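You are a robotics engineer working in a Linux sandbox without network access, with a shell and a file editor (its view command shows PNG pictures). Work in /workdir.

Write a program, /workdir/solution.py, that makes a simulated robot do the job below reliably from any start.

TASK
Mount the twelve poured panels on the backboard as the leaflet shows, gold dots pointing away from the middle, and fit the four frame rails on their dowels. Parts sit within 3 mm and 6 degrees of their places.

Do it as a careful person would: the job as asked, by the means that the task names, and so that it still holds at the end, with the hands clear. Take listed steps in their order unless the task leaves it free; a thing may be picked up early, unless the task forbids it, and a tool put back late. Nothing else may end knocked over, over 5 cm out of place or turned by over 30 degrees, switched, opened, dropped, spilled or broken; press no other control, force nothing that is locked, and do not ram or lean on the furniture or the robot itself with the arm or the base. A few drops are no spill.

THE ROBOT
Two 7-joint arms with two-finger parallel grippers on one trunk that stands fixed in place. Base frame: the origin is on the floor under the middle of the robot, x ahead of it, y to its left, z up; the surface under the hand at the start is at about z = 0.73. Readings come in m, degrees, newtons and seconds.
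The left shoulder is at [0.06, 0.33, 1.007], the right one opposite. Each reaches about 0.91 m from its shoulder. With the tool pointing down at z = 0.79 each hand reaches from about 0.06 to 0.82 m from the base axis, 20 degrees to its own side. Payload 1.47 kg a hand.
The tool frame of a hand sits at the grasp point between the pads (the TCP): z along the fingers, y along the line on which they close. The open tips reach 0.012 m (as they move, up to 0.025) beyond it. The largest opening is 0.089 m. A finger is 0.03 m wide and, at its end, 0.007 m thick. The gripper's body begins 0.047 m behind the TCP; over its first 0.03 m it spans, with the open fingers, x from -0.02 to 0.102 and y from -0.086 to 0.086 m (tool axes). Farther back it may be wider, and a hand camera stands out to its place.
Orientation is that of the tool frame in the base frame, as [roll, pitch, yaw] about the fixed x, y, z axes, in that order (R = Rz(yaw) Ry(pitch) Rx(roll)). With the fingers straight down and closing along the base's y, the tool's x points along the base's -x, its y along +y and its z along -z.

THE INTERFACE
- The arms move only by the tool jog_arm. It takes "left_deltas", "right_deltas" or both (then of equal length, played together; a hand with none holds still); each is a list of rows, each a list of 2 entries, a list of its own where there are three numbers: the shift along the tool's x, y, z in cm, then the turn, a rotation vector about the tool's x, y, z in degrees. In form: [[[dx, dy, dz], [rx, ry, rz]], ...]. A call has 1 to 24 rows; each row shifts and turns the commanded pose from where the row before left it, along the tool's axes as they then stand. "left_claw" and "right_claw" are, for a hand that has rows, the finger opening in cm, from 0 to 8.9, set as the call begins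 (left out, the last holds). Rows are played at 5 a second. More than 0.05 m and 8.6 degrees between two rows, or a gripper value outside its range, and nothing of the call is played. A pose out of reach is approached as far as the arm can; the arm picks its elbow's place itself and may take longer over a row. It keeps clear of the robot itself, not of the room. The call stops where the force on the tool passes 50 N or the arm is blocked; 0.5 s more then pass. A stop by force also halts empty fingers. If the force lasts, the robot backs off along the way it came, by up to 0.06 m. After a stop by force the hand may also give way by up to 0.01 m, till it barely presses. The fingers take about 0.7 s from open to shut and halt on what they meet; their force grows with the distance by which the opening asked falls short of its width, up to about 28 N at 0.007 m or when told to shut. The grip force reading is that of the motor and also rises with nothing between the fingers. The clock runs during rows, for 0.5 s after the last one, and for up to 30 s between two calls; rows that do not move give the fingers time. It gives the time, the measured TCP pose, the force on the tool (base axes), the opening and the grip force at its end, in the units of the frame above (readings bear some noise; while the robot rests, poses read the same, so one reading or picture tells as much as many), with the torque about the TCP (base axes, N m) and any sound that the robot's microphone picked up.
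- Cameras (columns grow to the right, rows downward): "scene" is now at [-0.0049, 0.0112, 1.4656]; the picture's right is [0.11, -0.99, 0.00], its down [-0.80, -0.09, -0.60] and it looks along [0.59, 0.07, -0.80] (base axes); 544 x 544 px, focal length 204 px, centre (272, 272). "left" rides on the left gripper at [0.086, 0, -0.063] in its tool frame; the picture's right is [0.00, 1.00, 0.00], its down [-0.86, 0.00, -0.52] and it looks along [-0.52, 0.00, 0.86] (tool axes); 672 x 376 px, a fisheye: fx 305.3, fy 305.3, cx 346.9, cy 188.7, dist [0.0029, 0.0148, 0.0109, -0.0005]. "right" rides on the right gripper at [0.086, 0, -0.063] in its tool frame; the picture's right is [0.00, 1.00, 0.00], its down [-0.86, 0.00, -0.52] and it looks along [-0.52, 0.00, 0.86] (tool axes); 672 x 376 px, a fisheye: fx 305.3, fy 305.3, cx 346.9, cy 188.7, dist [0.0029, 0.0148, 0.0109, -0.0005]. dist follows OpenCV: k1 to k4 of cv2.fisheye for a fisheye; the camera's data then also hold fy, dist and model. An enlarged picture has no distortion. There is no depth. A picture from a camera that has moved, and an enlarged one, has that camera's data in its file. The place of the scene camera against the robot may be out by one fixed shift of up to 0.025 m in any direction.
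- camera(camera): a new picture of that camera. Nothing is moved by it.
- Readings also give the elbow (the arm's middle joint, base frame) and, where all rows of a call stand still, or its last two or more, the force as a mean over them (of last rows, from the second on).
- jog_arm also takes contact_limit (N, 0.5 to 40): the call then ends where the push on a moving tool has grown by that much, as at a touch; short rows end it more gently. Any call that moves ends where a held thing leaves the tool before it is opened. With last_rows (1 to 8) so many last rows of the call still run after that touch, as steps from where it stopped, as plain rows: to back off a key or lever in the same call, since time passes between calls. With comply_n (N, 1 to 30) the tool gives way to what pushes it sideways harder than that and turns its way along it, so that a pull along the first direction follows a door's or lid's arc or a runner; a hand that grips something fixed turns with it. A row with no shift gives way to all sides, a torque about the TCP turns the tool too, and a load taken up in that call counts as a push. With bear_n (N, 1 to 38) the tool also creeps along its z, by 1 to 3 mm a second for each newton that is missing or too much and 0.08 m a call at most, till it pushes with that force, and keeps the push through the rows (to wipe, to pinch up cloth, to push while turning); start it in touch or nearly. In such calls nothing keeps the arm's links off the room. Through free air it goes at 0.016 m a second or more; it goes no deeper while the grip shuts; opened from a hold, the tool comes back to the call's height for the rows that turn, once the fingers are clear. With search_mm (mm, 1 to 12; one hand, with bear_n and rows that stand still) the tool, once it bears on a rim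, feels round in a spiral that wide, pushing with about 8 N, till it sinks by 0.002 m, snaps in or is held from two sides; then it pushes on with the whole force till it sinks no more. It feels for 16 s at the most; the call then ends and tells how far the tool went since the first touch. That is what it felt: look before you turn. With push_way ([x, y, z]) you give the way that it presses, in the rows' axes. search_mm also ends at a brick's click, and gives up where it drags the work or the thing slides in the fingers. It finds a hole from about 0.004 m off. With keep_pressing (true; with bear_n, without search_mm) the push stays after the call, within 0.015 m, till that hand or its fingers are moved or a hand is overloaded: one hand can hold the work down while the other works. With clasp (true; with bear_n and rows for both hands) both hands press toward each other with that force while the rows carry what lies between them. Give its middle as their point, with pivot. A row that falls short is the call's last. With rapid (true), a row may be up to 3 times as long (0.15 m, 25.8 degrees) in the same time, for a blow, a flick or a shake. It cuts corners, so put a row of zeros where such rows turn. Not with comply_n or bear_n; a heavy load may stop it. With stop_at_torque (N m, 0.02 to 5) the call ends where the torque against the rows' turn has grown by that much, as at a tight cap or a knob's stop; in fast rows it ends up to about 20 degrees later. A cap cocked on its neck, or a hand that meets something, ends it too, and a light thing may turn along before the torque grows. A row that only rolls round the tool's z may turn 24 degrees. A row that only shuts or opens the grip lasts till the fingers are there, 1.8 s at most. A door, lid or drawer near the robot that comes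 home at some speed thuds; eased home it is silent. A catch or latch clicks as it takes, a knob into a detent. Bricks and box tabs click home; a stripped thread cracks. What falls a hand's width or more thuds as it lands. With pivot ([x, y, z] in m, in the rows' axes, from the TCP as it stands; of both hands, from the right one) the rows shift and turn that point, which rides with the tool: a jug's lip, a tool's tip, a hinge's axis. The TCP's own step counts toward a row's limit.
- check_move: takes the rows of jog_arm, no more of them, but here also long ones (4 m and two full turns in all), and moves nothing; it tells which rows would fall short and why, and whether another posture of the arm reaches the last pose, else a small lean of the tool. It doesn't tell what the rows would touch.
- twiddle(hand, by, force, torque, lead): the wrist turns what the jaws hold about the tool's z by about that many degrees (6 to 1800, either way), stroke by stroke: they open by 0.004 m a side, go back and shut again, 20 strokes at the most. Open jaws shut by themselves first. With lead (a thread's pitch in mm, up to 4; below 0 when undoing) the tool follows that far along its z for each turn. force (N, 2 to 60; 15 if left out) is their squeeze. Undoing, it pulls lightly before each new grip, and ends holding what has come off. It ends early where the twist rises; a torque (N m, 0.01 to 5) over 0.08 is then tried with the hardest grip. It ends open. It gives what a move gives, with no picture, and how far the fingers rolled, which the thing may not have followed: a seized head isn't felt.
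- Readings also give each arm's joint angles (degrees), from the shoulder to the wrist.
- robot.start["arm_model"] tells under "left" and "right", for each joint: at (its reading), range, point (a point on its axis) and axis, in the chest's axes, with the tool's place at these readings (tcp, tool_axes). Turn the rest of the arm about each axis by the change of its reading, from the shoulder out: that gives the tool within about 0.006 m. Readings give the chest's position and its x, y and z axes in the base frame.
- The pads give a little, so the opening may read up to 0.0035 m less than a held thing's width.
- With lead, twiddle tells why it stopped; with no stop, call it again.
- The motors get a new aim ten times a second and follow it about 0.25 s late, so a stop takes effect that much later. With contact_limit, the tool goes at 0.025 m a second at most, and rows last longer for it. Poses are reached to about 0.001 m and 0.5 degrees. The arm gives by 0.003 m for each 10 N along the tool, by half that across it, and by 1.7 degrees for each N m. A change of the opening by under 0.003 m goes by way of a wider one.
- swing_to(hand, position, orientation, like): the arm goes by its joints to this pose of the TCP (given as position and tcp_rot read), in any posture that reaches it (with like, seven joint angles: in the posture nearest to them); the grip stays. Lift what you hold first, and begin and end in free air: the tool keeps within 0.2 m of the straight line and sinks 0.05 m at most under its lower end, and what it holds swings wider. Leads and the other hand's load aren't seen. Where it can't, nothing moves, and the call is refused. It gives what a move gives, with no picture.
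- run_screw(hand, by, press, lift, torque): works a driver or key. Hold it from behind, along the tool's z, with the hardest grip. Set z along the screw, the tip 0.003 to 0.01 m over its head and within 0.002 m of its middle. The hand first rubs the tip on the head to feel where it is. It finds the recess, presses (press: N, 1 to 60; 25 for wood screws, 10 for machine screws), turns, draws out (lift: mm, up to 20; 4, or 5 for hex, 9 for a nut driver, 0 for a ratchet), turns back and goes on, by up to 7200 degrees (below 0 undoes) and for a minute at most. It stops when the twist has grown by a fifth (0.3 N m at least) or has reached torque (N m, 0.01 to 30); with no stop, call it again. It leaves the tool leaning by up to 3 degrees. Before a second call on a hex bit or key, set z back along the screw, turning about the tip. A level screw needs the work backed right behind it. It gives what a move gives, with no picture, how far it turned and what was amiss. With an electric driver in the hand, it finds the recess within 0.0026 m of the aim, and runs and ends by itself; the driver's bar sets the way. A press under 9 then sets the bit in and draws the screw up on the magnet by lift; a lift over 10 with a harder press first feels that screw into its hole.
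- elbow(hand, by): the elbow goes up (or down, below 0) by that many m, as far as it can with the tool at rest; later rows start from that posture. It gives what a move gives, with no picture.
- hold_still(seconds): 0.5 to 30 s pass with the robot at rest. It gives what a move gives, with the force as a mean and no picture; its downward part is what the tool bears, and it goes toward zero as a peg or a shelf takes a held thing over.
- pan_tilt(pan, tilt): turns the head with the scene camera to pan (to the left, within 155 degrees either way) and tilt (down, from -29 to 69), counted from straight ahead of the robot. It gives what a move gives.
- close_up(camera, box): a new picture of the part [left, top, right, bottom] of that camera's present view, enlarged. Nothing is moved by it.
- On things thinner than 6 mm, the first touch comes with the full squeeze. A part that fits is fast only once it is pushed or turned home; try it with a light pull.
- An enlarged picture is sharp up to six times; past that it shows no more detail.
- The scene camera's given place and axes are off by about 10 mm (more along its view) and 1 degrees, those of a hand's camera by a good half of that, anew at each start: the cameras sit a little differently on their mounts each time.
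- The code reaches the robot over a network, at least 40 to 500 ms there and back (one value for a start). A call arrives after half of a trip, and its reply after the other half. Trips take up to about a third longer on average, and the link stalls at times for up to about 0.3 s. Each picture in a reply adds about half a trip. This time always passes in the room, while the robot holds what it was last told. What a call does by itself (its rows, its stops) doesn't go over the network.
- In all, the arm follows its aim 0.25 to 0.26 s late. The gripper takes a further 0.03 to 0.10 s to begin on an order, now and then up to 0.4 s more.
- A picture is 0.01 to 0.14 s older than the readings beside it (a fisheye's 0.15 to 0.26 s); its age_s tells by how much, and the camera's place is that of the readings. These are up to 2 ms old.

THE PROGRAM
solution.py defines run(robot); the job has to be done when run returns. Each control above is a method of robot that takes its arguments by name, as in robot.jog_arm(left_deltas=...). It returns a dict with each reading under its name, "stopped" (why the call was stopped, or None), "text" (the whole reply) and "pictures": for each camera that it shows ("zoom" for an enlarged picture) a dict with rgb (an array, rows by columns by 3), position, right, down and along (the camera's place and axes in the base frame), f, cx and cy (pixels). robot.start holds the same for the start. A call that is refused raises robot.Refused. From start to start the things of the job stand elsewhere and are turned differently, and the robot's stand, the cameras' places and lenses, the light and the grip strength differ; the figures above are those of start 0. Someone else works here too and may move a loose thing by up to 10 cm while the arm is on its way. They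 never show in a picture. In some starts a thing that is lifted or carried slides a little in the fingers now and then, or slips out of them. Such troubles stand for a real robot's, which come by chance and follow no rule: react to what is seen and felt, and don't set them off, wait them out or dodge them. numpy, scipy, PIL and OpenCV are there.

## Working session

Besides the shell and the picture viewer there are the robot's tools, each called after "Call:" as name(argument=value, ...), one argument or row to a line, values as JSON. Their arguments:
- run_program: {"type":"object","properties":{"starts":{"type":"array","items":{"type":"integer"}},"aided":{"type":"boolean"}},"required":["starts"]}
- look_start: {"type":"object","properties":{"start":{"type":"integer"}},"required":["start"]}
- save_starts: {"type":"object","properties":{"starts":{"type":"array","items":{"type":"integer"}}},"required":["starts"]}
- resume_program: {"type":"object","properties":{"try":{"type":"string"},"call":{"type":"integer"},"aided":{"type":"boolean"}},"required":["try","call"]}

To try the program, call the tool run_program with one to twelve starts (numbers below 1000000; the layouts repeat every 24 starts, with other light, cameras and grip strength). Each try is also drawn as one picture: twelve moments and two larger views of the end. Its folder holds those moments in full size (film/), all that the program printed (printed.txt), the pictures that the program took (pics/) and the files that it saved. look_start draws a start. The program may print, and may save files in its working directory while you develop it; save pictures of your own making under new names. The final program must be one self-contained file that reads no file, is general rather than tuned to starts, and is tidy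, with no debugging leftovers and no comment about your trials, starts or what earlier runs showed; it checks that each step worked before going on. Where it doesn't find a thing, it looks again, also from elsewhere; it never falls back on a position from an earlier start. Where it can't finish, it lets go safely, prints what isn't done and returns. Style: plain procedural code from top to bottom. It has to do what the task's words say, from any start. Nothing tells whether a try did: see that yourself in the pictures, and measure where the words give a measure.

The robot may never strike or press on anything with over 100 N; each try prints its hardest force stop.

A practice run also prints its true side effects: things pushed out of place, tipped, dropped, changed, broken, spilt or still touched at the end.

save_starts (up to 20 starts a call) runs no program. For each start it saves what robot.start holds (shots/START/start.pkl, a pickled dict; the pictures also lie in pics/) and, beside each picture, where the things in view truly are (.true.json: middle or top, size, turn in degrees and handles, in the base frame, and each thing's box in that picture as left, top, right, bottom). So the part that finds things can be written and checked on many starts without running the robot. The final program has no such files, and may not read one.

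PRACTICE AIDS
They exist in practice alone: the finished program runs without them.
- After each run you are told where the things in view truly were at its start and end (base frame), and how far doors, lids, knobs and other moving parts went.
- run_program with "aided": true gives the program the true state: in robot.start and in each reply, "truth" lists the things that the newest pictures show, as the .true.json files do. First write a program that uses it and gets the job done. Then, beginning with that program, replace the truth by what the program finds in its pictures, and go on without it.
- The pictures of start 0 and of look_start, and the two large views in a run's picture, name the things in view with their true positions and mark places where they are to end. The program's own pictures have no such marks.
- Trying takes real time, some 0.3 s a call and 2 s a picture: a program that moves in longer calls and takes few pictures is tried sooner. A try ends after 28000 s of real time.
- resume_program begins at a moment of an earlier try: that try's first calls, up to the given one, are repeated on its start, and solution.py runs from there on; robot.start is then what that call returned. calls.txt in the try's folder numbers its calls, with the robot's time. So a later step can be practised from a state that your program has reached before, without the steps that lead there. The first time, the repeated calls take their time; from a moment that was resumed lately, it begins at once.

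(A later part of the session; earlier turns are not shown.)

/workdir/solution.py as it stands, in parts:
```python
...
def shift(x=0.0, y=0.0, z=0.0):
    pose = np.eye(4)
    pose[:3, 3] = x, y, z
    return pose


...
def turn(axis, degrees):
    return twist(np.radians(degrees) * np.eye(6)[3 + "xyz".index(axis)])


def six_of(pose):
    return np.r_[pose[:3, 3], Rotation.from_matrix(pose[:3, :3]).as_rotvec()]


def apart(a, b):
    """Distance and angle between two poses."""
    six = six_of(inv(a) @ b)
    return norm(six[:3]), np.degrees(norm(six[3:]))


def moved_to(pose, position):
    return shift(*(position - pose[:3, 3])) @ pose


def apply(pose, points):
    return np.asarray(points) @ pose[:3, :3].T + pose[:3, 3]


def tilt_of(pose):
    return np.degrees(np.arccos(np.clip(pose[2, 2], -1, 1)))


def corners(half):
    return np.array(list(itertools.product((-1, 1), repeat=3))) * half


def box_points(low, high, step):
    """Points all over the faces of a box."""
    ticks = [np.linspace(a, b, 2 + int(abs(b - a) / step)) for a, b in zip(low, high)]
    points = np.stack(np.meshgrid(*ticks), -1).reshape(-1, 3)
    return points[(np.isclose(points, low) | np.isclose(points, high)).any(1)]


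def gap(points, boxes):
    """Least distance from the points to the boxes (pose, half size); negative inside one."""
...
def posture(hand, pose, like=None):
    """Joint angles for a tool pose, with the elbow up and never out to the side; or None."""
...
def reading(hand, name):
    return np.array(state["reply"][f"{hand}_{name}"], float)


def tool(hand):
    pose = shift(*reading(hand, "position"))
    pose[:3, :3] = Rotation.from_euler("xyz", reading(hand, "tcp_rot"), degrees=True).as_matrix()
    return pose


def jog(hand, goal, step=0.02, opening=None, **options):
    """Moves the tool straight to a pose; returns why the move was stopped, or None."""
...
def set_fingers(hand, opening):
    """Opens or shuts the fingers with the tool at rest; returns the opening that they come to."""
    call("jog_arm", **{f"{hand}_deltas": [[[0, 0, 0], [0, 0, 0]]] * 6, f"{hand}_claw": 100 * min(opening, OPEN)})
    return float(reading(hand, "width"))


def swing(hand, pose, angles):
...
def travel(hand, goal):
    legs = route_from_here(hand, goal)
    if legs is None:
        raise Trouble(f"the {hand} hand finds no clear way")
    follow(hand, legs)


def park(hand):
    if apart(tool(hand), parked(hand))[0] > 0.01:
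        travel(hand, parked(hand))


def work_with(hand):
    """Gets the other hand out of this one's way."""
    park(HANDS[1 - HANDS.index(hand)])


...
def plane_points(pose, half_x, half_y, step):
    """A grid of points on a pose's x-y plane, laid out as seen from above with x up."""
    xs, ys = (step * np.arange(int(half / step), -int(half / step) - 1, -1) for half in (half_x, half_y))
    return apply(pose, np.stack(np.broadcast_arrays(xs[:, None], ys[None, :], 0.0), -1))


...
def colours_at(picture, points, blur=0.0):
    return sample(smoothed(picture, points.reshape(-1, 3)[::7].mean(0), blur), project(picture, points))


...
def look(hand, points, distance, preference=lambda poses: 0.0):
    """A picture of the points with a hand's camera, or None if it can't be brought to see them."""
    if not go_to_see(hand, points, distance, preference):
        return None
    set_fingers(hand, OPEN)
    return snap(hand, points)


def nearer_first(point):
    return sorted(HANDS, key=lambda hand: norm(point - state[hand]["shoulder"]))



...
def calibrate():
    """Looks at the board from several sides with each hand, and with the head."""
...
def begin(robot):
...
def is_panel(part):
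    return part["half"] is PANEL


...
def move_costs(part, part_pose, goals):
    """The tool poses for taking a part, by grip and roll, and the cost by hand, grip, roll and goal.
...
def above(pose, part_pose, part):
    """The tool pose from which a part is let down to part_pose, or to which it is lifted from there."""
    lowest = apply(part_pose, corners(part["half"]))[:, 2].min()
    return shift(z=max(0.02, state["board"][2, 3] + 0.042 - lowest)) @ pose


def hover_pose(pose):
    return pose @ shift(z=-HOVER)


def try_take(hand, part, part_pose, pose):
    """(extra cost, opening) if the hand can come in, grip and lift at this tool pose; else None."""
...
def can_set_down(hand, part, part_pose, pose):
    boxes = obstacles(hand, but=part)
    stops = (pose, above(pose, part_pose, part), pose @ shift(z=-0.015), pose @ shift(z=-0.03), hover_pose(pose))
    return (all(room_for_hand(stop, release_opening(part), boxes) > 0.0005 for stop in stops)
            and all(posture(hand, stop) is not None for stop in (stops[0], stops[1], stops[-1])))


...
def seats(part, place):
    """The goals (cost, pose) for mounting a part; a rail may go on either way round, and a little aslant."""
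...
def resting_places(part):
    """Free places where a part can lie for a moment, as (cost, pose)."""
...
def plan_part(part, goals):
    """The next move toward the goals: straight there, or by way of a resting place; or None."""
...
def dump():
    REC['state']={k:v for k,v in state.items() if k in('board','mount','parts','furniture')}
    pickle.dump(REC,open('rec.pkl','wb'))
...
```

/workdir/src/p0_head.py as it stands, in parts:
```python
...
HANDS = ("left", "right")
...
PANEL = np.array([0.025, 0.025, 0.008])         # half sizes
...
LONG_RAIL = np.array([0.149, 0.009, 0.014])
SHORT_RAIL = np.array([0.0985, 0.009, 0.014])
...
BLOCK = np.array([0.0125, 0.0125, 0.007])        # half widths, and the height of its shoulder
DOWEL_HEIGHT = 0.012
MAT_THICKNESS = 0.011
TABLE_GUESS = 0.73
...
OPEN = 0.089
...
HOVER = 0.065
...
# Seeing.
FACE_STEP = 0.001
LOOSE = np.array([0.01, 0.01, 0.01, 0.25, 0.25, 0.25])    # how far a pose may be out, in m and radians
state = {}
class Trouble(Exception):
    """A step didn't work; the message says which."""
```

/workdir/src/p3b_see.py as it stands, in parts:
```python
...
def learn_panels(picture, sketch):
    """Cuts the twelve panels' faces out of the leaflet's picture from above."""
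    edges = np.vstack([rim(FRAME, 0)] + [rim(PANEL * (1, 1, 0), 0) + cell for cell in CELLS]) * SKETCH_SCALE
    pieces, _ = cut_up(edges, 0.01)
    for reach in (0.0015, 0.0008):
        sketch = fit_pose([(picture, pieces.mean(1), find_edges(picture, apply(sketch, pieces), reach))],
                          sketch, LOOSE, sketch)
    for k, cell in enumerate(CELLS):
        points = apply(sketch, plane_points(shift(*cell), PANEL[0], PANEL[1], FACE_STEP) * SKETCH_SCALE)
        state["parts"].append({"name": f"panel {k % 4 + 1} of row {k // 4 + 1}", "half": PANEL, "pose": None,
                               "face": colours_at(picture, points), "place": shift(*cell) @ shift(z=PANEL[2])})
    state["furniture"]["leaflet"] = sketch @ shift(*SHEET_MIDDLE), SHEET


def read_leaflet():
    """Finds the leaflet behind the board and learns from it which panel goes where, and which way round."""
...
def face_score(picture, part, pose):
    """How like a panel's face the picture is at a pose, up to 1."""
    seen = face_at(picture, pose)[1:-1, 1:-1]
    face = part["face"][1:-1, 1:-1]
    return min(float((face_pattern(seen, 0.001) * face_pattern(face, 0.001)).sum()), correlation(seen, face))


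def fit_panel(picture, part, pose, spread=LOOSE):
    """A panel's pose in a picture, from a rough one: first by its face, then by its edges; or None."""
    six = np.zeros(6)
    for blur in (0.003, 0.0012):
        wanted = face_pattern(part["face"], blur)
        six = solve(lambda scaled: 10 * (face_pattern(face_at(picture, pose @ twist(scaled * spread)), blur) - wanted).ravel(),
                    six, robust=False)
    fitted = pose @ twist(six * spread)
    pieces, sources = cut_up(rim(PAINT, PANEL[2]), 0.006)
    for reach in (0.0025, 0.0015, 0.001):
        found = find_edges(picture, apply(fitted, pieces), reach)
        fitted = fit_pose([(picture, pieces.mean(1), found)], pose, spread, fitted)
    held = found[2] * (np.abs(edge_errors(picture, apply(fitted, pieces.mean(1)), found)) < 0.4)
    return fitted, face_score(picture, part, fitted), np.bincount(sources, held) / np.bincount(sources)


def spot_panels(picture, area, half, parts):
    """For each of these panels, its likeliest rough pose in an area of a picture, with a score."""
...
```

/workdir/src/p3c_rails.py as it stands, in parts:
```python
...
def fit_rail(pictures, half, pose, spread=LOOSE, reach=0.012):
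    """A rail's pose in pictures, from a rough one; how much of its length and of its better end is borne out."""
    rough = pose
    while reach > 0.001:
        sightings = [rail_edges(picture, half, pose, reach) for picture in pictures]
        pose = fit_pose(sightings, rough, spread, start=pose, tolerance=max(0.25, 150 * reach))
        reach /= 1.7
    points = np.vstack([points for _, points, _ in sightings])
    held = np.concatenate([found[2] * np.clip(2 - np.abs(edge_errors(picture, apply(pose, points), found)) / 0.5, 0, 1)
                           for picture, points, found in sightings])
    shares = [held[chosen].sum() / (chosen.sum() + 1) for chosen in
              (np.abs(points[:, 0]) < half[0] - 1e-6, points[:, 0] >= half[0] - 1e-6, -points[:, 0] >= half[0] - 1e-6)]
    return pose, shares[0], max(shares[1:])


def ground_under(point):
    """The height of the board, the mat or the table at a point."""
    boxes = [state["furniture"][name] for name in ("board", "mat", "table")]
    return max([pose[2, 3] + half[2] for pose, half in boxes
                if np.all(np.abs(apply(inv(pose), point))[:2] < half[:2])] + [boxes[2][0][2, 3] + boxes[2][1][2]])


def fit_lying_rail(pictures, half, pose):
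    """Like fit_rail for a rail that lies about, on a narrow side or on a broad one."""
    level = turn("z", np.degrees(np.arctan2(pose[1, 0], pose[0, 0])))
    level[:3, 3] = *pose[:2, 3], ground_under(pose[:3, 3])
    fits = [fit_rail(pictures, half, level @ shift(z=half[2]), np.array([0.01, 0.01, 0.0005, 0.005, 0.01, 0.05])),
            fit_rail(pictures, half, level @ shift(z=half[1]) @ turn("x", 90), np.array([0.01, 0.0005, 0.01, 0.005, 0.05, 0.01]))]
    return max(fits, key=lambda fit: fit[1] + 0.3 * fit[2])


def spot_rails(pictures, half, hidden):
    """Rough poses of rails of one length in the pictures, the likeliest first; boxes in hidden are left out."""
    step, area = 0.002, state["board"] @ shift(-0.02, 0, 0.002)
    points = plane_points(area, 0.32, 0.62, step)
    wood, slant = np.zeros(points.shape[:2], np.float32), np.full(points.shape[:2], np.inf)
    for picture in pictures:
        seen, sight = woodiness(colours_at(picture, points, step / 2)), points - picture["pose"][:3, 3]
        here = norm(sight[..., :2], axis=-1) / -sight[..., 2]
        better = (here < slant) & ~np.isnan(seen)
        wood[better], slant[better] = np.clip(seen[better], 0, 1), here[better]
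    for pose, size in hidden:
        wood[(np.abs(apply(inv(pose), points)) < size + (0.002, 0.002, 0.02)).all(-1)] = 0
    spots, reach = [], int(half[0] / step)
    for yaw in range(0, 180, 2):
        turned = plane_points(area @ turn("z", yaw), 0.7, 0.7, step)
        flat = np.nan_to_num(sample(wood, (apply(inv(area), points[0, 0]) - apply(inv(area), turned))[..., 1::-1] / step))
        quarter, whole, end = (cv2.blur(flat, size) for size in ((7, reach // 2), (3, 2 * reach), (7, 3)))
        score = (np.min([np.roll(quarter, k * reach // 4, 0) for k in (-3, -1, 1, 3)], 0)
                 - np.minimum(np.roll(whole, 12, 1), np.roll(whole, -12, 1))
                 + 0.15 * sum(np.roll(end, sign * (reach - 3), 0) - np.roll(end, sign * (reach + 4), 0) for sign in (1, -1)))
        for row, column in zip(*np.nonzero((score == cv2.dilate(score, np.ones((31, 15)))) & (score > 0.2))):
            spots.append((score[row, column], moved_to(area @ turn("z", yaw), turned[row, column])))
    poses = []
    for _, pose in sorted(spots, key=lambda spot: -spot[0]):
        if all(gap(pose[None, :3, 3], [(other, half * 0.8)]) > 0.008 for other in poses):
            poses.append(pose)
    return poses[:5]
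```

View /workdir/v/a.png

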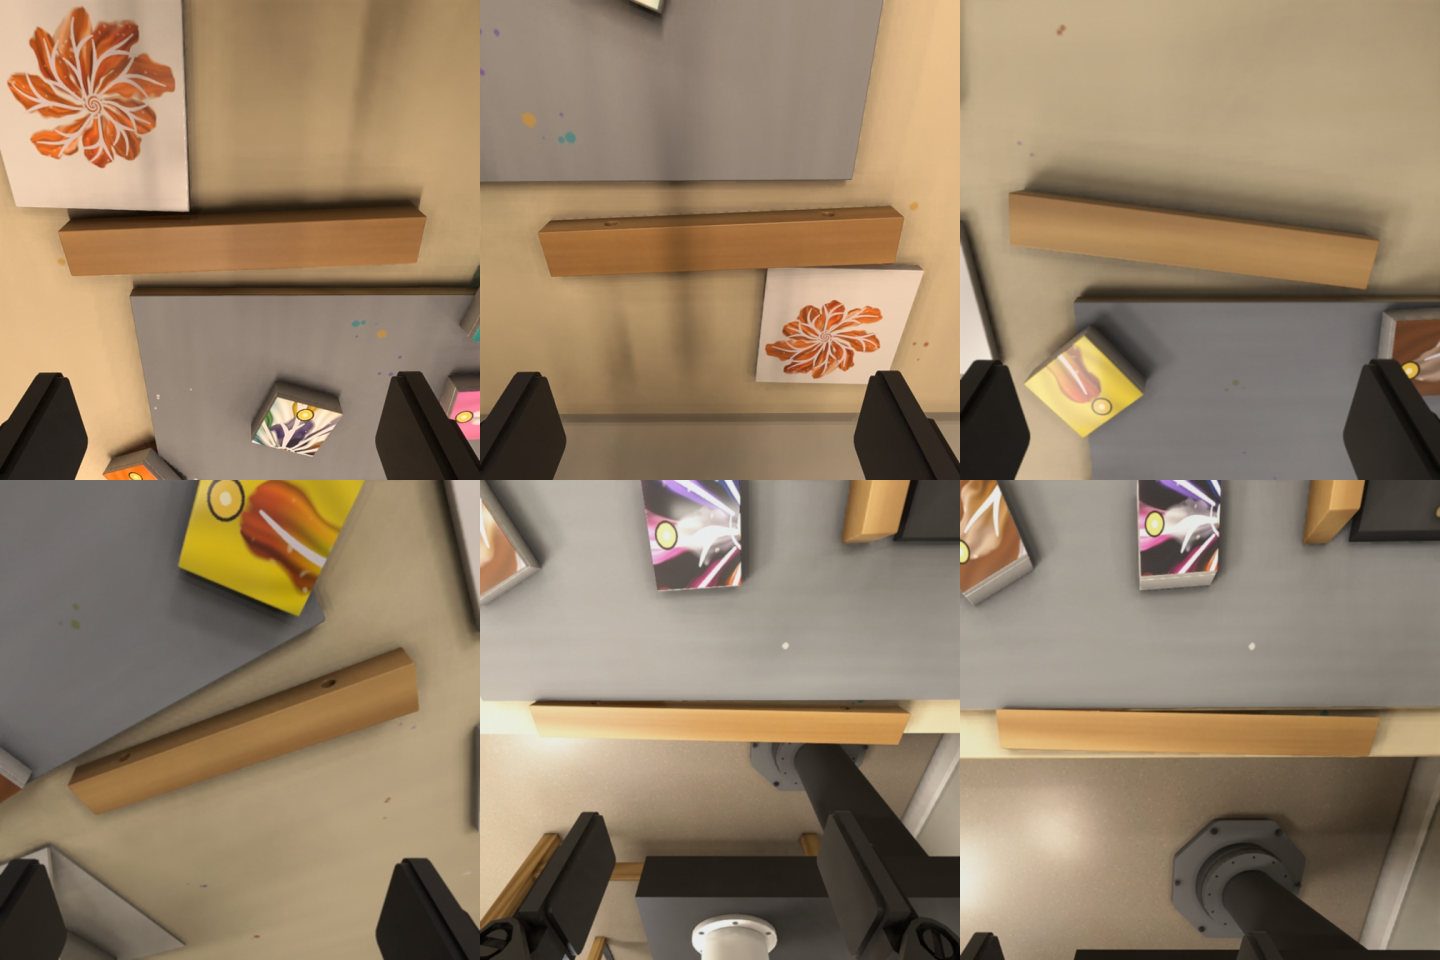

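```bash
cd /workdir && export OMP_NUM_THREADS=1 OPENBLAS_NUM_THREADS=1 && python - <<'E'
p='src/p3c_rails.py'; s=open(p).read()
a=s.index('def fit_lying_rail'); b=s.index('def spot_rails')
s=s[:a]+'''def fit_lying_rail(pictures, half, pose):
    """Like fit_rail for a rail that lies about: on a narrow side or a broad one, level or with one end up."""
    ground = shift(*pose[:2, 3], ground_under(pose[:3, 3])) @ turn("z", np.degrees(np.arctan2(pose[1, 0], pose[0, 0])))
    fits = []
    for (roll, height), slack in itertools.product(((0, half[2]), (90, half[1])), (1, 10)):
        spread = np.abs(np.kron(np.eye(2), turn("x", roll)[:3, :3])) @ (0.01, 0.01, 0.0005 * slack, 0.005, 0.01 * slack, 0.05)
        fit = fit_rail(pictures, half, ground @ shift(z=height) @ turn("x", roll), spread)
        fits.append((fit[1] + 0.3 * fit[2] - 0.2 * (slack > 1), fit))
    return max(fits, key=lambda entry: entry[0])[1]


def hole_darkness(picture, half, pose):
    """How much darker than the wood beside them the places of a rail's holes are, of those in the picture."""
    darkness = []
    for sign in (1, -1):
        middle = sign * (half[0] - HOLE_INSET[half is LONG_RAIL])
        strip = colours_at(picture, plane_points(pose @ shift(middle, 0, -half[2]), 0.015, 0.002, 0.0005), 0.001)
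        along = strip.mean((1, 2))
        darkness.append(1 - along.min() / np.median(along))
    return np.nan_to_num(darkness).max()


'''+s[b:]
open(p,'w').write(s)
p='src/p0_head.py'; s=open(p).read()
s=s.replace('''DOWEL_HEIGHT = 0.012
''','''PEG_HEIGHT = 0.012                              # of the blocks and dowels, at most
HOLE_INSET = (0.0385, 0.049)                    # from the ends of a short and of a long rail
''')
open(p,'w').write(s)
p='src/p3b_see.py'; s=open(p).read()
s=s.replace('''    """A panel's pose in a picture, from a rough one: first by its face, then by its edges; or None."""''','''    """A panel's pose from a rough one, first by its face, then by its edges; and how well each of these agrees."""''')
s=s.replace("return fitted, face_score(picture, part, fitted), np.bincount(sources, held) / np.bincount(sources)",
 "sides = np.bincount(sources, held) / np.bincount(sources)\n    return fitted, face_score(picture, part, fitted), (sides.mean() + sides.min()) / 2")
s=s.replace('''"place": shift(*cell) @ shift(z=PANEL[2])})''','''\n                               "place": state["board"] @ shift(*cell) @ shift(z=PANEL[2])})''').replace("points), \n","points),\n")
open(p,'w').write(s)
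E
cat > src/p3d_survey.py <<'E'

# ---------------------------------------------------------------- finding the parts

def overlaps(pose, half, part):
    """Whether a box would share room with a part."""
    inner = box_points(-half, half, 0.01) * (0.9, 0.7, 0)
    return part["pose"] is not None and gap(apply(pose, inner), [(part["pose"], part["half"])]) < -0.003


def find_panels(views, panels):
    """Gives these panels their poses where the views (picture, area, half size) show them."""
    finds = []
    for picture, area, half in views:
        for part, (score, rough) in zip(panels, spot_panels(picture, area, half, panels)):
            if score > 0.6:
                pose, face, edges = fit_panel(picture, part, rough)
                if face > 0.55 and edges > 0.3 and face + edges > 1.15:
                    finds.append((2 * face + edges, part, pose))
    for _, part, pose in sorted(finds, key=lambda find: -find[0]):
        if part["pose"] is None and not any(overlaps(pose, PANEL, other) for other in state["parts"] if is_panel(other)):
            part["pose"] = pose


def find_rails(pictures, rails):
    """Gives these rails, all of one length, the poses of such rails in the pictures as aren't known yet."""
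    half = rails[0]["half"]
    hidden = [(part["pose"], part["half"] + 0.003) for part in state["parts"] if part["pose"] is not None]
    fits = []
    for rough in spot_rails(pictures, half, hidden + [state["furniture"]["leaflet"]]):
        outline = apply(rough, box_points(-half, half, 0.03))
        showing = [picture for picture in pictures if np.isfinite(colours_at(picture, outline)).mean() > 0.25]
        if showing:
            fits.append(fit_lying_rail(showing, half, rough))
    for pose, sides, end in sorted(fits, key=lambda fit: -fit[1] - fit[2]):
        missing = [rail for rail in rails if rail["pose"] is None]
        if missing and sides > 0.45 and sides + end > 1.05 and not any(overlaps(pose, half, other) for other in state["parts"]):
            missing[0]["pose"] = pose


def survey(middles, half, distance, second_choice=False):
    """Looks over areas of the table for all the parts whose places aren't known."""
    views = []
    for middle in middles:
        area = moved_to(state["board"], np.r_[middle[:2], state["board"][2, 3] - 0.002])
        for hand in nearer_first(middle)[::-1 if second_choice else 1]:
            picture = look(hand, apply(area, corners(np.r_[half, 0])), distance)
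            if picture:
                views.append((picture, area, half))
                break
    for size in (PANEL, LONG_RAIL, SHORT_RAIL):
        missing = [part for part in state["parts"] if part["half"] is size and part["pose"] is None]
        if missing and views and size is PANEL:
            find_panels(views, missing)
        elif missing and views:
            find_rails([picture for picture, _, _ in views], missing)


def survey_table(offset=0.0):
    """Looks over the whole table; with an offset, from other places."""
    tiles = ((-0.14, 0.42), (0.08, 0.42), (0.08, 0.16), (-0.14, 0.16), (-0.14, -0.16), (0.08, -0.16), (0.08, -0.42), (-0.14, -0.42))
    survey(apply(state["board"], [(x - offset, y + offset, 0) for x, y in tiles]), np.array([0.13, 0.17]), 0.4 - offset)


def lose(part, near):
    part["pose"], part["lost at"] = None, np.array(near)


def search(part):
    """Looks for a part where it was last, then from beside that, then all over the table."""
    if "lost at" in part:
        reach = np.full(2, 0.11 + part["half"][0] / 2)
        survey([part["lost at"]], reach, 2.6 * reach[0])
        if part["pose"] is None:
            survey(part["lost at"] + corners(np.array([0.06, 0.08, 0]))[[0, 2, 6, 4]], reach, 2.6 * reach[0])
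    for offset in (0.0, 0.04):
        if part["pose"] is None:
            survey_table(offset)
    if part["pose"] is None:
        raise Trouble("it isn't to be found")


def measure_rail(part, hand):
    """Looks at a lying rail from both sides."""
    rough, half = part["pose"], part["half"]
    pictures = []
    for side in (1, -1):
        across = side * np.cross((0, 0, 1), rough[:3, 0])

        def aslant(poses):
            sight = (poses @ state["mount"][hand])[:, :3, 3] - rough[:3, 3]
            return 8 * (sight @ across / norm(sight, axis=1) - 0.5) ** 2

        pictures.append(look(hand, apply(rough, corners(half + 0.015)), 0.22, aslant))
    pictures = [picture for picture in pictures if picture]
    if not pictures:
        raise Trouble(f"the {hand} camera can't be brought to see it")
    pose, sides, end = max(fit_lying_rail(pictures, half, rough), fit_rail(pictures, half, rough, LOOSE / 10, 0.006),
                           key=lambda fit: fit[1] + 0.3 * fit[2])
    if sides < 0.45 or end < 0.3:
        lose(part, rough[:3, 3])
        raise Trouble("it isn't where it was")
    pose = fit_rail(pictures, half, pose, LOOSE / 10, 0.002)[0]
    upturned = pose @ turn("x", 180)
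    if tilt_of(upturned) < 45 or (tilt_of(pose) < 45 and hole_darkness(pictures[0], half, upturned) > HOLE_DARKNESS):
        pose = upturned
    part["pose"] = pose

E
cat > src/p5_job.py <<'E'

# ---------------------------------------------------------------- handling the parts

def feel_to(hand, goal, step=0.004, limit=5):
    """Moves gently to a pose; returns whether something stopped the tool."""
    for _ in range(4):
        if jog(hand, goal, step, contact_limit=limit):
            return True
        distance, angle = apart(tool(hand), goal)
        if distance < 0.0005 and angle < 0.3:
            break
    return False


def glide(hand, goal):
    """Goes a short way through free air."""
    angles = posture(hand, goal, reading(hand, "joint angles"))
    if angles is None:
        raise Trouble(f"the {hand} hand doesn't reach there")
    swing(hand, goal, angles)


def back_off(hand):
    """Draws a hand back along its fingers, as far as it hovers."""
    stopped = jog(hand, hover_pose(tool(hand)), 0.01)
    if stopped:
        raise Trouble(f"the {hand} hand was stopped: {stopped}")


def see_again(part, hand):
    """Measures a part from where a hand hovers over it; it counts as lost if it isn't there."""
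    last, half = part["pose"], part["half"]
    if is_panel(part):
        pose, face, edges = fit_panel(snap(hand, apply(last, corners(half + 0.025))), part, last)
        there = face > 0.3 and edges > 0.5 and face + edges > 1.2
    else:
        near = tool(hand)[:3, 3] + (0, 0, -HOVER)
        picture = snap(hand, near + corners(np.array([0.08, 0.08, 0.02])))
        pose, sides, _ = fit_rail([picture], half, last, LOOSE / 20, 0.005)
        there = sides > 0.35 and apart(pose, last)[0] < 0.005 and apart(pose, last)[1] < 3
    if not there:
        lose(part, last[:3, 3])
        raise Trouble("it isn't where it was")
    part["pose"] = pose


def grip_width(part, held):
    return 2 * np.abs(held[1, :3]) @ part["half"]


def still_holds(hand):
    part, held = state[hand]["load"]
    return abs(reading(hand, "width") - 2 * part["half"][np.abs(held[1, :3]).argmax()]) < 0.004


def check_load(hand):
    """Measures how a hand holds its part; returns the part's pose in the tool's frame."""
    part, held = state[hand]["load"]
    if not still_holds(hand):
        raise Trouble("it has slipped out")
    guess, half = tool(hand) @ held, part["half"]
    if is_panel(part):
        picture = snap(hand, apply(guess, corners(half + 0.012)))
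        fits = []
        for slid, tipped in ((0, 0), (0.008, 0), (-0.008, 0), (0, 20), (0, -20)):
            fits.append(fit_panel(picture, part, tool(hand) @ shift(x=slid) @ turn("y", tipped) @ held))
            if fits[-1][1] > 0.5 and fits[-1][2] > 0.7:
                break
        pose, face, edges = max(fits, key=lambda fit: fit[1] + fit[2])
        seen = face > 0.25 and edges > 0.4 and face + edges > 1.0
    else:
        pictures = [snap(hand, apply(tool(hand), [(0.1, 0.03, 0), (-0.06, -0.03, 0)]))]
        across = np.abs(held[1, :3])
        spread = np.r_[0.005 - 0.0045 * across, 0.004 + 0.05 * across]
        pose, sides, _ = fit_rail(pictures, half, guess, spread, 0.006)
        seen = sides > 0.35
        if seen and state["head is fitted"]:
            pictures.append(snap("scene", apply(pose, corners(half + 0.02))))
            both, _, end = fit_rail(pictures, half, pose, spread * (1, 0.1, 0.1, 0.1, 0.1, 0.1))
            pose = both if end > 0.35 else pose
    if not seen:
        raise Trouble("it doesn't lie in the fingers as it should")
    state[hand]["load"] = part, inv(tool(hand)) @ pose
    return state[hand]["load"][1]


def pick_up(part, plan):
    """Takes a part as planned; False if a close look at it calls for a new plan."""
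    hand, relative = plan["hand"], inv(part["pose"]) @ plan["take"]
    work_with(hand)
    travel(hand, hover_pose(plan["take"]))
    set_fingers(hand, max(plan["opening"], 0.06))
    expected = part["pose"]
    see_again(part, hand)
    take = part["pose"] @ relative
    room = try_take(hand, part, part["pose"], take)
    if room is None or apart(expected, part["pose"])[0] > 0.012:
        return False
    set_fingers(hand, room[1])
    glide(hand, take @ shift(z=-0.035))
    if feel_to(hand, take) and apart(tool(hand), take)[0] > 0.003:
        part["bad grips"].append(take)
        back_off(hand)
        raise Trouble("a finger met something on the way down")
    state[hand]["load"] = part, inv(tool(hand)) @ part["pose"]
    state[hand]["load"] = part, inv(plan["grip"])
    lifted = above(tool(hand), part["pose"], part)
    lose(part, part["pose"][:3, 3])
    set_fingers(hand, 0)
    if not still_holds(hand):
        part["bad grips"].append(take)
        raise Trouble("the fingers didn't close on it")
    if jog(hand, lifted, 0.008):
        raise Trouble("it didn't come up")
    check_load(hand)
    return True


def press_down(hand, force, rows=6, **options):
    """Bears straight down with this force."""
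    call("jog_arm", **{f"{hand}_deltas": [[[0, 0, 0], [0, 0, 0]]] * rows}, bear_n=force,
         push_way=(-tool(hand)[2, :3]).tolist(), **options)


def short_of(hand, goal):
    """How far the held part's middle is above its goal."""
    return (tool(hand) @ state[hand]["load"][1] - goal)[2, 3]


def let_go(hand):
    """Opens the fingers a little and draws them back."""
    part, held = state[hand]["load"]
    part["pose"], state[hand]["load"] = tool(hand) @ held, None
    set_fingers(hand, reading(hand, "width") + 0.0055)
    back_off(hand)
    set_fingers(hand, OPEN)


def carry(hand, goal):
    """Brings the held part over a goal."""
    part, held = state[hand]["load"]
    if not can_set_down(hand, part, goal, goal @ inv(held)):
        raise Trouble("it can't be set down as it is held")
    travel(hand, above(goal @ inv(held), goal, part))


def set_down(hand, goal):
    """Lays the held part down at a free place."""
    carry(hand, goal)
    held = check_load(hand)
    feel_to(hand, shift(z=-0.004) @ goal @ inv(held), 0.003, 4)
    if short_of(hand, goal) > 0.006:
        jog(hand, shift(z=0.03) @ tool(hand), 0.008)
        raise Trouble("something is in the way where it was to lie")
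    let_go(hand)


def seat(hand, goal, aside):
    """Sets the held part on its pegs, coming down a little aside of them."""
    part = state[hand]["load"][0]
    over = shift(z=PEG_HEIGHT + 0.003) @ goal
    carry(hand, shift(*aside) @ goal)
    for attempt in range(3):
        met = feel_to(hand, shift(*aside) @ over @ inv(state[hand]["load"][1]))
        held = check_load(hand)
        if not met and not feel_to(hand, over @ inv(held), 0.002):
            feel_to(hand, shift(z=-0.003) @ goal @ inv(held), 0.0015, 6)
            press_down(hand, 12, comply_n=3)
            if short_of(hand, goal) > 0.004 and attempt:
                press_down(hand, 12, search_mm=5)
            if short_of(hand, goal) < 0.004:
                let_go(hand)
                return
        jog(hand, above(tool(hand), tool(hand) @ held, part), 0.008)
        glide(hand, above(shift(*aside) @ goal @ inv(check_load(hand)), goal, part))
    raise Trouble("it doesn't go on its pegs")


def put_away(hand):
    """Lays a held part down on the mat, or where it is if there is no other way."""
    part, held = state[hand]["load"]
    here = tool(hand) @ held
    places = sorted(resting_places(part), key=lambda place: apart(here, place[1])[0] + apart(here, place[1])[1] / 500)
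    for _, place in [place for place in places if can_set_down(hand, part, place[1], place[1] @ inv(held))][:4]:
        try:
            return set_down(hand, place)
        except Trouble:
            if not still_holds(hand):
                return None
    feel_to(hand, shift(z=ground_under(here[:3, 3]) - here[2, 3]) @ tool(hand), 0.003, 4)
    return let_go(hand)


def recover():
    """Leaves both hands empty and clear of the work."""
    for hand in HANDS:
        if state[hand]["load"] and still_holds(hand):
            put_away(hand)
        if state[hand]["load"]:
            lose(state[hand]["load"][0], tool(hand)[:3, 3])
            state[hand]["load"] = None
            set_fingers(hand, min(OPEN, reading(hand, "width") + 0.0055))
        if tool(hand)[2, 3] < state["board"][2, 3] + 0.05:
            back_off(hand)


# ---------------------------------------------------------------- the job

def is_in_place(part, place):
    if part["pose"] is None:
        return False
    errors = [apart(part["pose"], place @ turn("z", spin)) for spin in ((0,) if is_panel(part) else (0, 180))]
    return any(distance < 0.0028 and angle < 4 for distance, angle in errors)


def advance(part, place, aside):
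    """Makes one move with a part toward its place, and looks at the outcome."""
    plan = plan_part(part, seats(part, place))
    if plan and not is_panel(part):
        measure_rail(part, plan["hand"])
        plan = plan_part(part, seats(part, place))
    if plan is None:
        raise Trouble("there is no way to take it to its place")
    if not pick_up(part, plan):
        return
    if plan["final"]:
        seat(plan["hand"], plan["goal"], aside)
    else:
        set_down(plan["hand"], plan["goal"])
    see_again(part, plan["hand"])


def fill(place, candidates, aside):
    """Mounts one of the candidates at a place; returns it, or None."""
    for _ in range(12):
        done = [part for part in candidates if is_in_place(part, place)]
        if done:
            return done[0]
        try:
            for part in candidates:
                if part["pose"] is None:
                    search(part)
            advance(min(candidates, key=lambda part: move_costs(part, part["pose"], seats(part, place))[1].min()), place, aside)
        except Trouble as trouble:
            print(f"{candidates[0]['name']}: {trouble}")
            recover()
    return None


def run(robot):
    begin(robot)
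    calibrate()
    read_leaflet()
    board = state["board"]
    state["parts"] += [{"name": name, "half": half, "pose": None} for name, half in
                       [("long rail", LONG_RAIL), ("short rail", SHORT_RAIL)] * 2]
    for part in state["parts"]:
        part["bad grips"] = []
    survey_table()
    for part in state["parts"][:12]:
        fill(part["place"], [part], np.zeros(3))
    rails = state["parts"][12:]
    for half, x, y in ((LONG_RAIL, 0.108, 0), (SHORT_RAIL, 0, 0.14), (SHORT_RAIL, 0, -0.14), (LONG_RAIL, -0.108, 0)):
        place = board @ shift(x, y, half[2]) @ turn("z", 90 * (half is LONG_RAIL))
        rail = fill(place, [rail for rail in rails if rail["half"] is half], -0.003 * (x <= 0) * board[:3, 0])
        rails = [other for other in rails if other is not rail]
    for hand in HANDS:
        park(hand)
E
sed -i 's/^FACE_STEP = 0.001/FACE_STEP = 0.001\nHOLE_DARKNESS = 0.2/' src/p0_head.py
cat > rec.py <<'E'


import pickle, time, traceback
REC={'pics':[],'tag':'cal'}; LOG=open('log.txt','w'); T0=time.time()
def log(*a): print(f"{state['reply']['clock']:6.0f}",*a,file=LOG,flush=True)
def r1(v,k=1000): return np.round(np.array(v,float)*k,1).tolist()
def p6(T): s=six_of(T); return str(r1(s[:3])+r1(s[3:],57.3))
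_snap=snap
def snap(camera,points):
    p=_snap(camera,points)
    REC['pics'].append(dict({k:v for k,v in p.items() if k not in('rgb','smooth')},png=cv2.imencode('.png',p['rgb'])[1],tag=REC['tag'],clock=state['reply']['clock'],
       width=state['reply'].get(camera+'_width')))
    return p
NCALL=[0]
_call=call
def call(name,**k):
    r=_call(name,**k); NCALL[0]+=1
    if r.get('stopped') or 'bear_n' in k:
        h=k.get('hand') or ('left' if 'left_deltas' in k else 'right')
        log('    ',name,{a:b for a,b in k.items() if a in('bear_n','comply_n','search_mm','contact_limit')},str(r['stopped'])[:110],'F',r[h+'_force'],'z',r[h+'_position'][2],r.get('sound',''))
    return r
def wrap(name,before=None,after=None):
    f=globals()[name]
    def g(*a,**k):
        b=before(*a,**k) if before else None
        r=f(*a,**k)
        if after: after(r,b,*a,**k)
        return r
    globals()[name]=g
def desc(part,plan):
    if not plan: return 'NONE'
    g=plan['grip']
    return f"{plan['hand']} cost {plan['cost']:.1f} lean {np.degrees(np.arcsin(g[2,0])):.0f} off {r1(g[:3,3])} roll {apart(plan['take'],part['pose']@g)[1]:.0f} slant {tilt_of(plan['goal']):.0f} open {plan['opening']:.3f}"+('' if plan['final'] else ' REST '+p6(inv(state['board'])@plan['goal']))
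def tag(t): REC['tag']=t
wrap('calibrate',None,lambda r,b:log('board',p6(state['board']),state['head is fitted']))
wrap('read_leaflet',lambda:tag('leaflet'),lambda r,b:(log('leaflet',p6(inv(state['board'])@state['furniture']['leaflet'][0])),REC.update(faces=[p['face'] for p in state['parts']])))
wrap('survey',lambda *a,**k:tag('survey'),lambda r,b,m,*a,**k:log('survey',len(m),'pic',len(REC['pics']),'missing',[p['name'] for p in state['parts'] if p['pose'] is None]))
wrap('plan_part',lambda part,goals:(tag(part['name']),time.time())[1],lambda r,b,part,goals:log('PLAN',part['name'],p6(part['pose']),desc(part,r),f'{time.time()-b:.0f}s'))
LAST={}
wrap('fit_panel',None,lambda r,b,*a,**k:LAST.update(fit=r1(r[1:],1)))
wrap('fit_rail',None,lambda r,b,*a,**k:LAST.update(fit=LAST.get('fit',[])[-4:]+r1(r[1:],1)))
wrap('see_again',lambda part,hand:part['pose'],lambda r,b,part,hand:log('  see',len(REC['pics'])-1,p6(inv(b)@part['pose']),LAST.pop('fit')))
wrap('measure_rail',lambda part,hand:part['pose'],lambda r,b,part,hand:log('  measure',len(REC['pics'])-1,p6(inv(b)@part['pose']),LAST.pop('fit')))
wrap('check_load',lambda hand:state[hand]['load'][1],lambda r,b,hand:log('  load',len(REC['pics'])-1,p6(r@inv(b)),LAST.pop('fit'),float(reading(hand,'width'))))
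wrap('short_of',None,lambda r,b,hand,goal:log('  short',p6(inv(goal)@tool(hand)@state[hand]['load'][1])))
wrap('is_in_place',None,lambda r,b,part,place:r and log('  DONE',part['name'],p6(inv(place)@part['pose'])))
wrap('recover',lambda:log('TROUBLE',traceback.format_exc().splitlines()[-1],[l.split()[-1] for l in traceback.format_exc().splitlines() if 'File' in l],'pic',len(REC['pics'])-1,LAST.get('fit')))
_run=run
def run(robot):
    try: _run(robot)
    finally:
        REC['state']={k:v for k,v in state.items() if k in('board','mount','parts','furniture','balance')}
        pickle.dump(REC,open('rec.pkl','wb')); log('END real',round(time.time()-T0),'pics',len(REC['pics']))
E
cat > build.sh <<'E'
cd /workdir; cat src/p*.py rec.py $1 > solution.py; python -m pyflakes solution.py 2>/dev/null | grep -v redefinition | head; python -c "import ast;ast.parse(open('solution.py').read())"; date
E
sh build.sh
```

```text
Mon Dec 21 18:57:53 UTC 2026
```

Call:
run_program(
  starts=[24,27],
  aided=true,
)

```text
start 24: the program ran to its end; ended at 1274 s after 808 calls; force stops 0; side effects: none; picture: runs/012_start24/film.png
truly, at the start (base frame, m): purple poured panel middle [0.318, -0.347, 0.749], turned 146.0 degrees; blue poured panel middle [0.314, 0.429, 0.749], turned -174.0 degrees; teal poured panel middle [0.465, -0.3, 0.749], turned -94.0 degrees; green poured panel middle [0.648, 0.385, 0.744], turned -126.0 degrees; pink poured panel middle [0.597, -0.372, 0.749], turned -142.0 degrees; black poured panel middle [0.475, 0.338, 0.749], turned 7.0 degrees; white poured panel middle [0.398, -0.211, 0.749], turned -90.0 degrees; yellow poured panel middle [0.553, 0.306, 0.749], turned 146.0 degrees; red poured panel middle [0.417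, 0.5, 0.747], turned 52.0 degrees; orange poured panel middle [0.567, -0.282, 0.749], turned 161.0 degrees; brown poured panel middle [0.481, 0.413, 0.749], turned -175.0 degrees; grey poured panel middle [0.496, -0.399, 0.747], turned 52.0 degrees; long frame rail middle [0.31, 0.215, 0.755], turned -90.0 degrees; long frame rail middle [0.31, -0.115, 0.755], turned -90.0 degrees; short frame rail middle [0.48, 0.25, 0.755], turned 0.0 degrees; short frame rail middle [0.48, -0.15, 0.755], turned 0.0 degrees
truly, at the end (base frame, m): purple poured panel middle [0.56, 0.146, 0.759], turned -90.0 degrees; blue poured panel middle [0.559, 0.082, 0.759], turned -90.0 degrees; teal poured panel middle [0.56, 0.018, 0.759], turned -90.0 degrees; green poured panel middle [0.559, -0.046, 0.759], turned -90.0 degrees; pink poured panel middle [0.495, 0.146, 0.759], turned -90.0 degrees; black poured panel middle [0.496, 0.082, 0.759], turned -90.0 degrees; white poured panel middle [0.495, 0.018, 0.759], turned -90.0 degrees; yellow poured panel middle [0.495, -0.046, 0.759], turned -90.0 degrees; red poured panel middle [0.431, 0.146, 0.759], turned -90.0 degrees; orange poured panel middle [0.432, 0.082, 0.759], turned -89.0 degrees; brown poured panel middle [0.432, 0.018, 0.759], turned -91.0 degrees; grey poured panel middle [0.432, -0.046, 0.759], turned -90.0 degrees; long frame rail middle [0.388, 0.05, 0.765], turned 90.0 degrees; long frame rail middle [0.604, 0.05, 0.765], turned 90.0 degrees; short frame rail middle [0.496, -0.09, 0.765], turned 180.0 degrees; short frame rail middle [0.496, 0.19, 0.765], turned 180.0 degrees
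panel 4 of row 1: it isn't where it was
long rail: it can't be set down as it is held
short rail: it isn't where it was
short rail: it isn't where it was
short rail: it isn't where it was
short rail: there is no way to take it to its place
short rail: there is no way to take it to its place
short rail: there is no way to take it to its place
short rail: there is no way to take it to its place
short rail: there is no way to take it to its place
short rail: there is no way to take it to its place
short rail: there is no way to take it to its place
short rail: there is no way to take it to its place
short rail: there is no way to take it to its place

start 27: the program ran to its end; ended at 2645 s after 1281 calls; force stops 0; side effects: none; picture: runs/012_start27/film.png
truly, at the start (base frame, m): purple poured panel middle [0.547, -0.38, 0.749], turned -77.0 degrees; blue poured panel middle [0.6, 0.315, 0.749], turned 2.0 degrees; teal poured panel middle [0.377, -0.375, 0.749], turned -101.0 degrees; green poured panel middle [0.701, 0.35, 0.744], turned 143.0 degrees; pink poured panel middle [0.631, -0.216, 0.749], turned 146.0 degrees; black poured panel middle [0.336, 0.433, 0.749], turned -24.0 degrees; white poured panel middle [0.652, -0.381, 0.749], turned 11.0 degrees; yellow poured panel middle [0.595, 0.444, 0.749], turned -84.0 degrees; red poured panel middle [0.413, 0.395, 0.749], turned -90.0 degrees; orange poured panel middle [0.7, -0.302, 0.744], turned 31.0 degrees; brown poured panel middle [0.464, 0.499, 0.747], turned -166.0 degrees; grey poured panel middle [0.514, -0.3, 0.749], turned -14.0 degrees; long frame rail middle [0.36, 0.215, 0.755], turned -90.0 degrees; long frame rail middle [0.36, -0.115, 0.755], turned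 -90.0 degrees; short frame rail middle [0.53, 0.25, 0.755], turned 0.0 degrees; short frame rail middle [0.482, -0.174, 0.755], turned -6.0 degrees
truly, at the end (base frame, m): purple poured panel middle [0.609, 0.146, 0.759], turned -90.0 degrees; blue poured panel middle [0.61, 0.082, 0.759], turned -90.0 degrees; teal poured panel middle [0.61, 0.018, 0.759], turned -90.0 degrees; green poured panel middle [0.61, -0.046, 0.759], turned -90.0 degrees; pink poured panel middle [0.546, 0.146, 0.759], turned -90.0 degrees; black poured panel middle [0.546, 0.082, 0.759], turned -89.0 degrees; white poured panel middle [0.546, 0.018, 0.759], turned -90.0 degrees; yellow poured panel middle [0.546, -0.046, 0.759], turned -90.0 degrees; red poured panel middle [0.481, 0.146, 0.759], turned -90.0 degrees; orange poured panel middle [0.482, 0.082, 0.759], turned -90.0 degrees; brown poured panel middle [0.482, 0.018, 0.759], turned -90.0 degrees; grey poured panel middle [0.482, -0.046, 0.759], turned -91.0 degrees; long frame rail middle [0.438, 0.049, 0.765], turned -90.0 degrees; long frame rail middle [0.654, 0.05, 0.765], turned -90.0 degrees; short frame rail middle [0.546, -0.09, 0.765], turned 0.0 degrees; short frame rail middle [0.482, -0.174, 0.755], turned -6.0 degrees
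panel 1 of row 1: the right hand was stopped: stopped (right hand): the held thing left the tool; the commanded pose is now the measured one
panel 1 of row 1: it can't be set down as it is held
panel 2 of row 3: it doesn't lie in the fingers as it should
long rail: it can't be set down as it is held
short rail: it can't be set down as it is held
short rail: the left hand was stopped: stopped (left hand): the held thing left the tool; the commanded pose is now the measured one
short rail: it isn't where it was
short rail: it isn't where it was
short rail: it isn't where it was
short rail: it isn't where it was
short rail: it isn't where it was
short rail: it isn't where it was
short rail: it isn't where it was
short rail: it isn't where it was
short rail: it isn't where it was
short rail: it isn't where it was
short rail: the right hand finds no clear way
short rail: it isn't where it was
short rail: it isn't where it was
short rail: it isn't where it was
short rail: it isn't where it was
short rail: it isn't where it was
short rail: it isn't where it was
short rail: it isn't where it was
short rail: it isn't where it was
short rail: it isn't where it was
```

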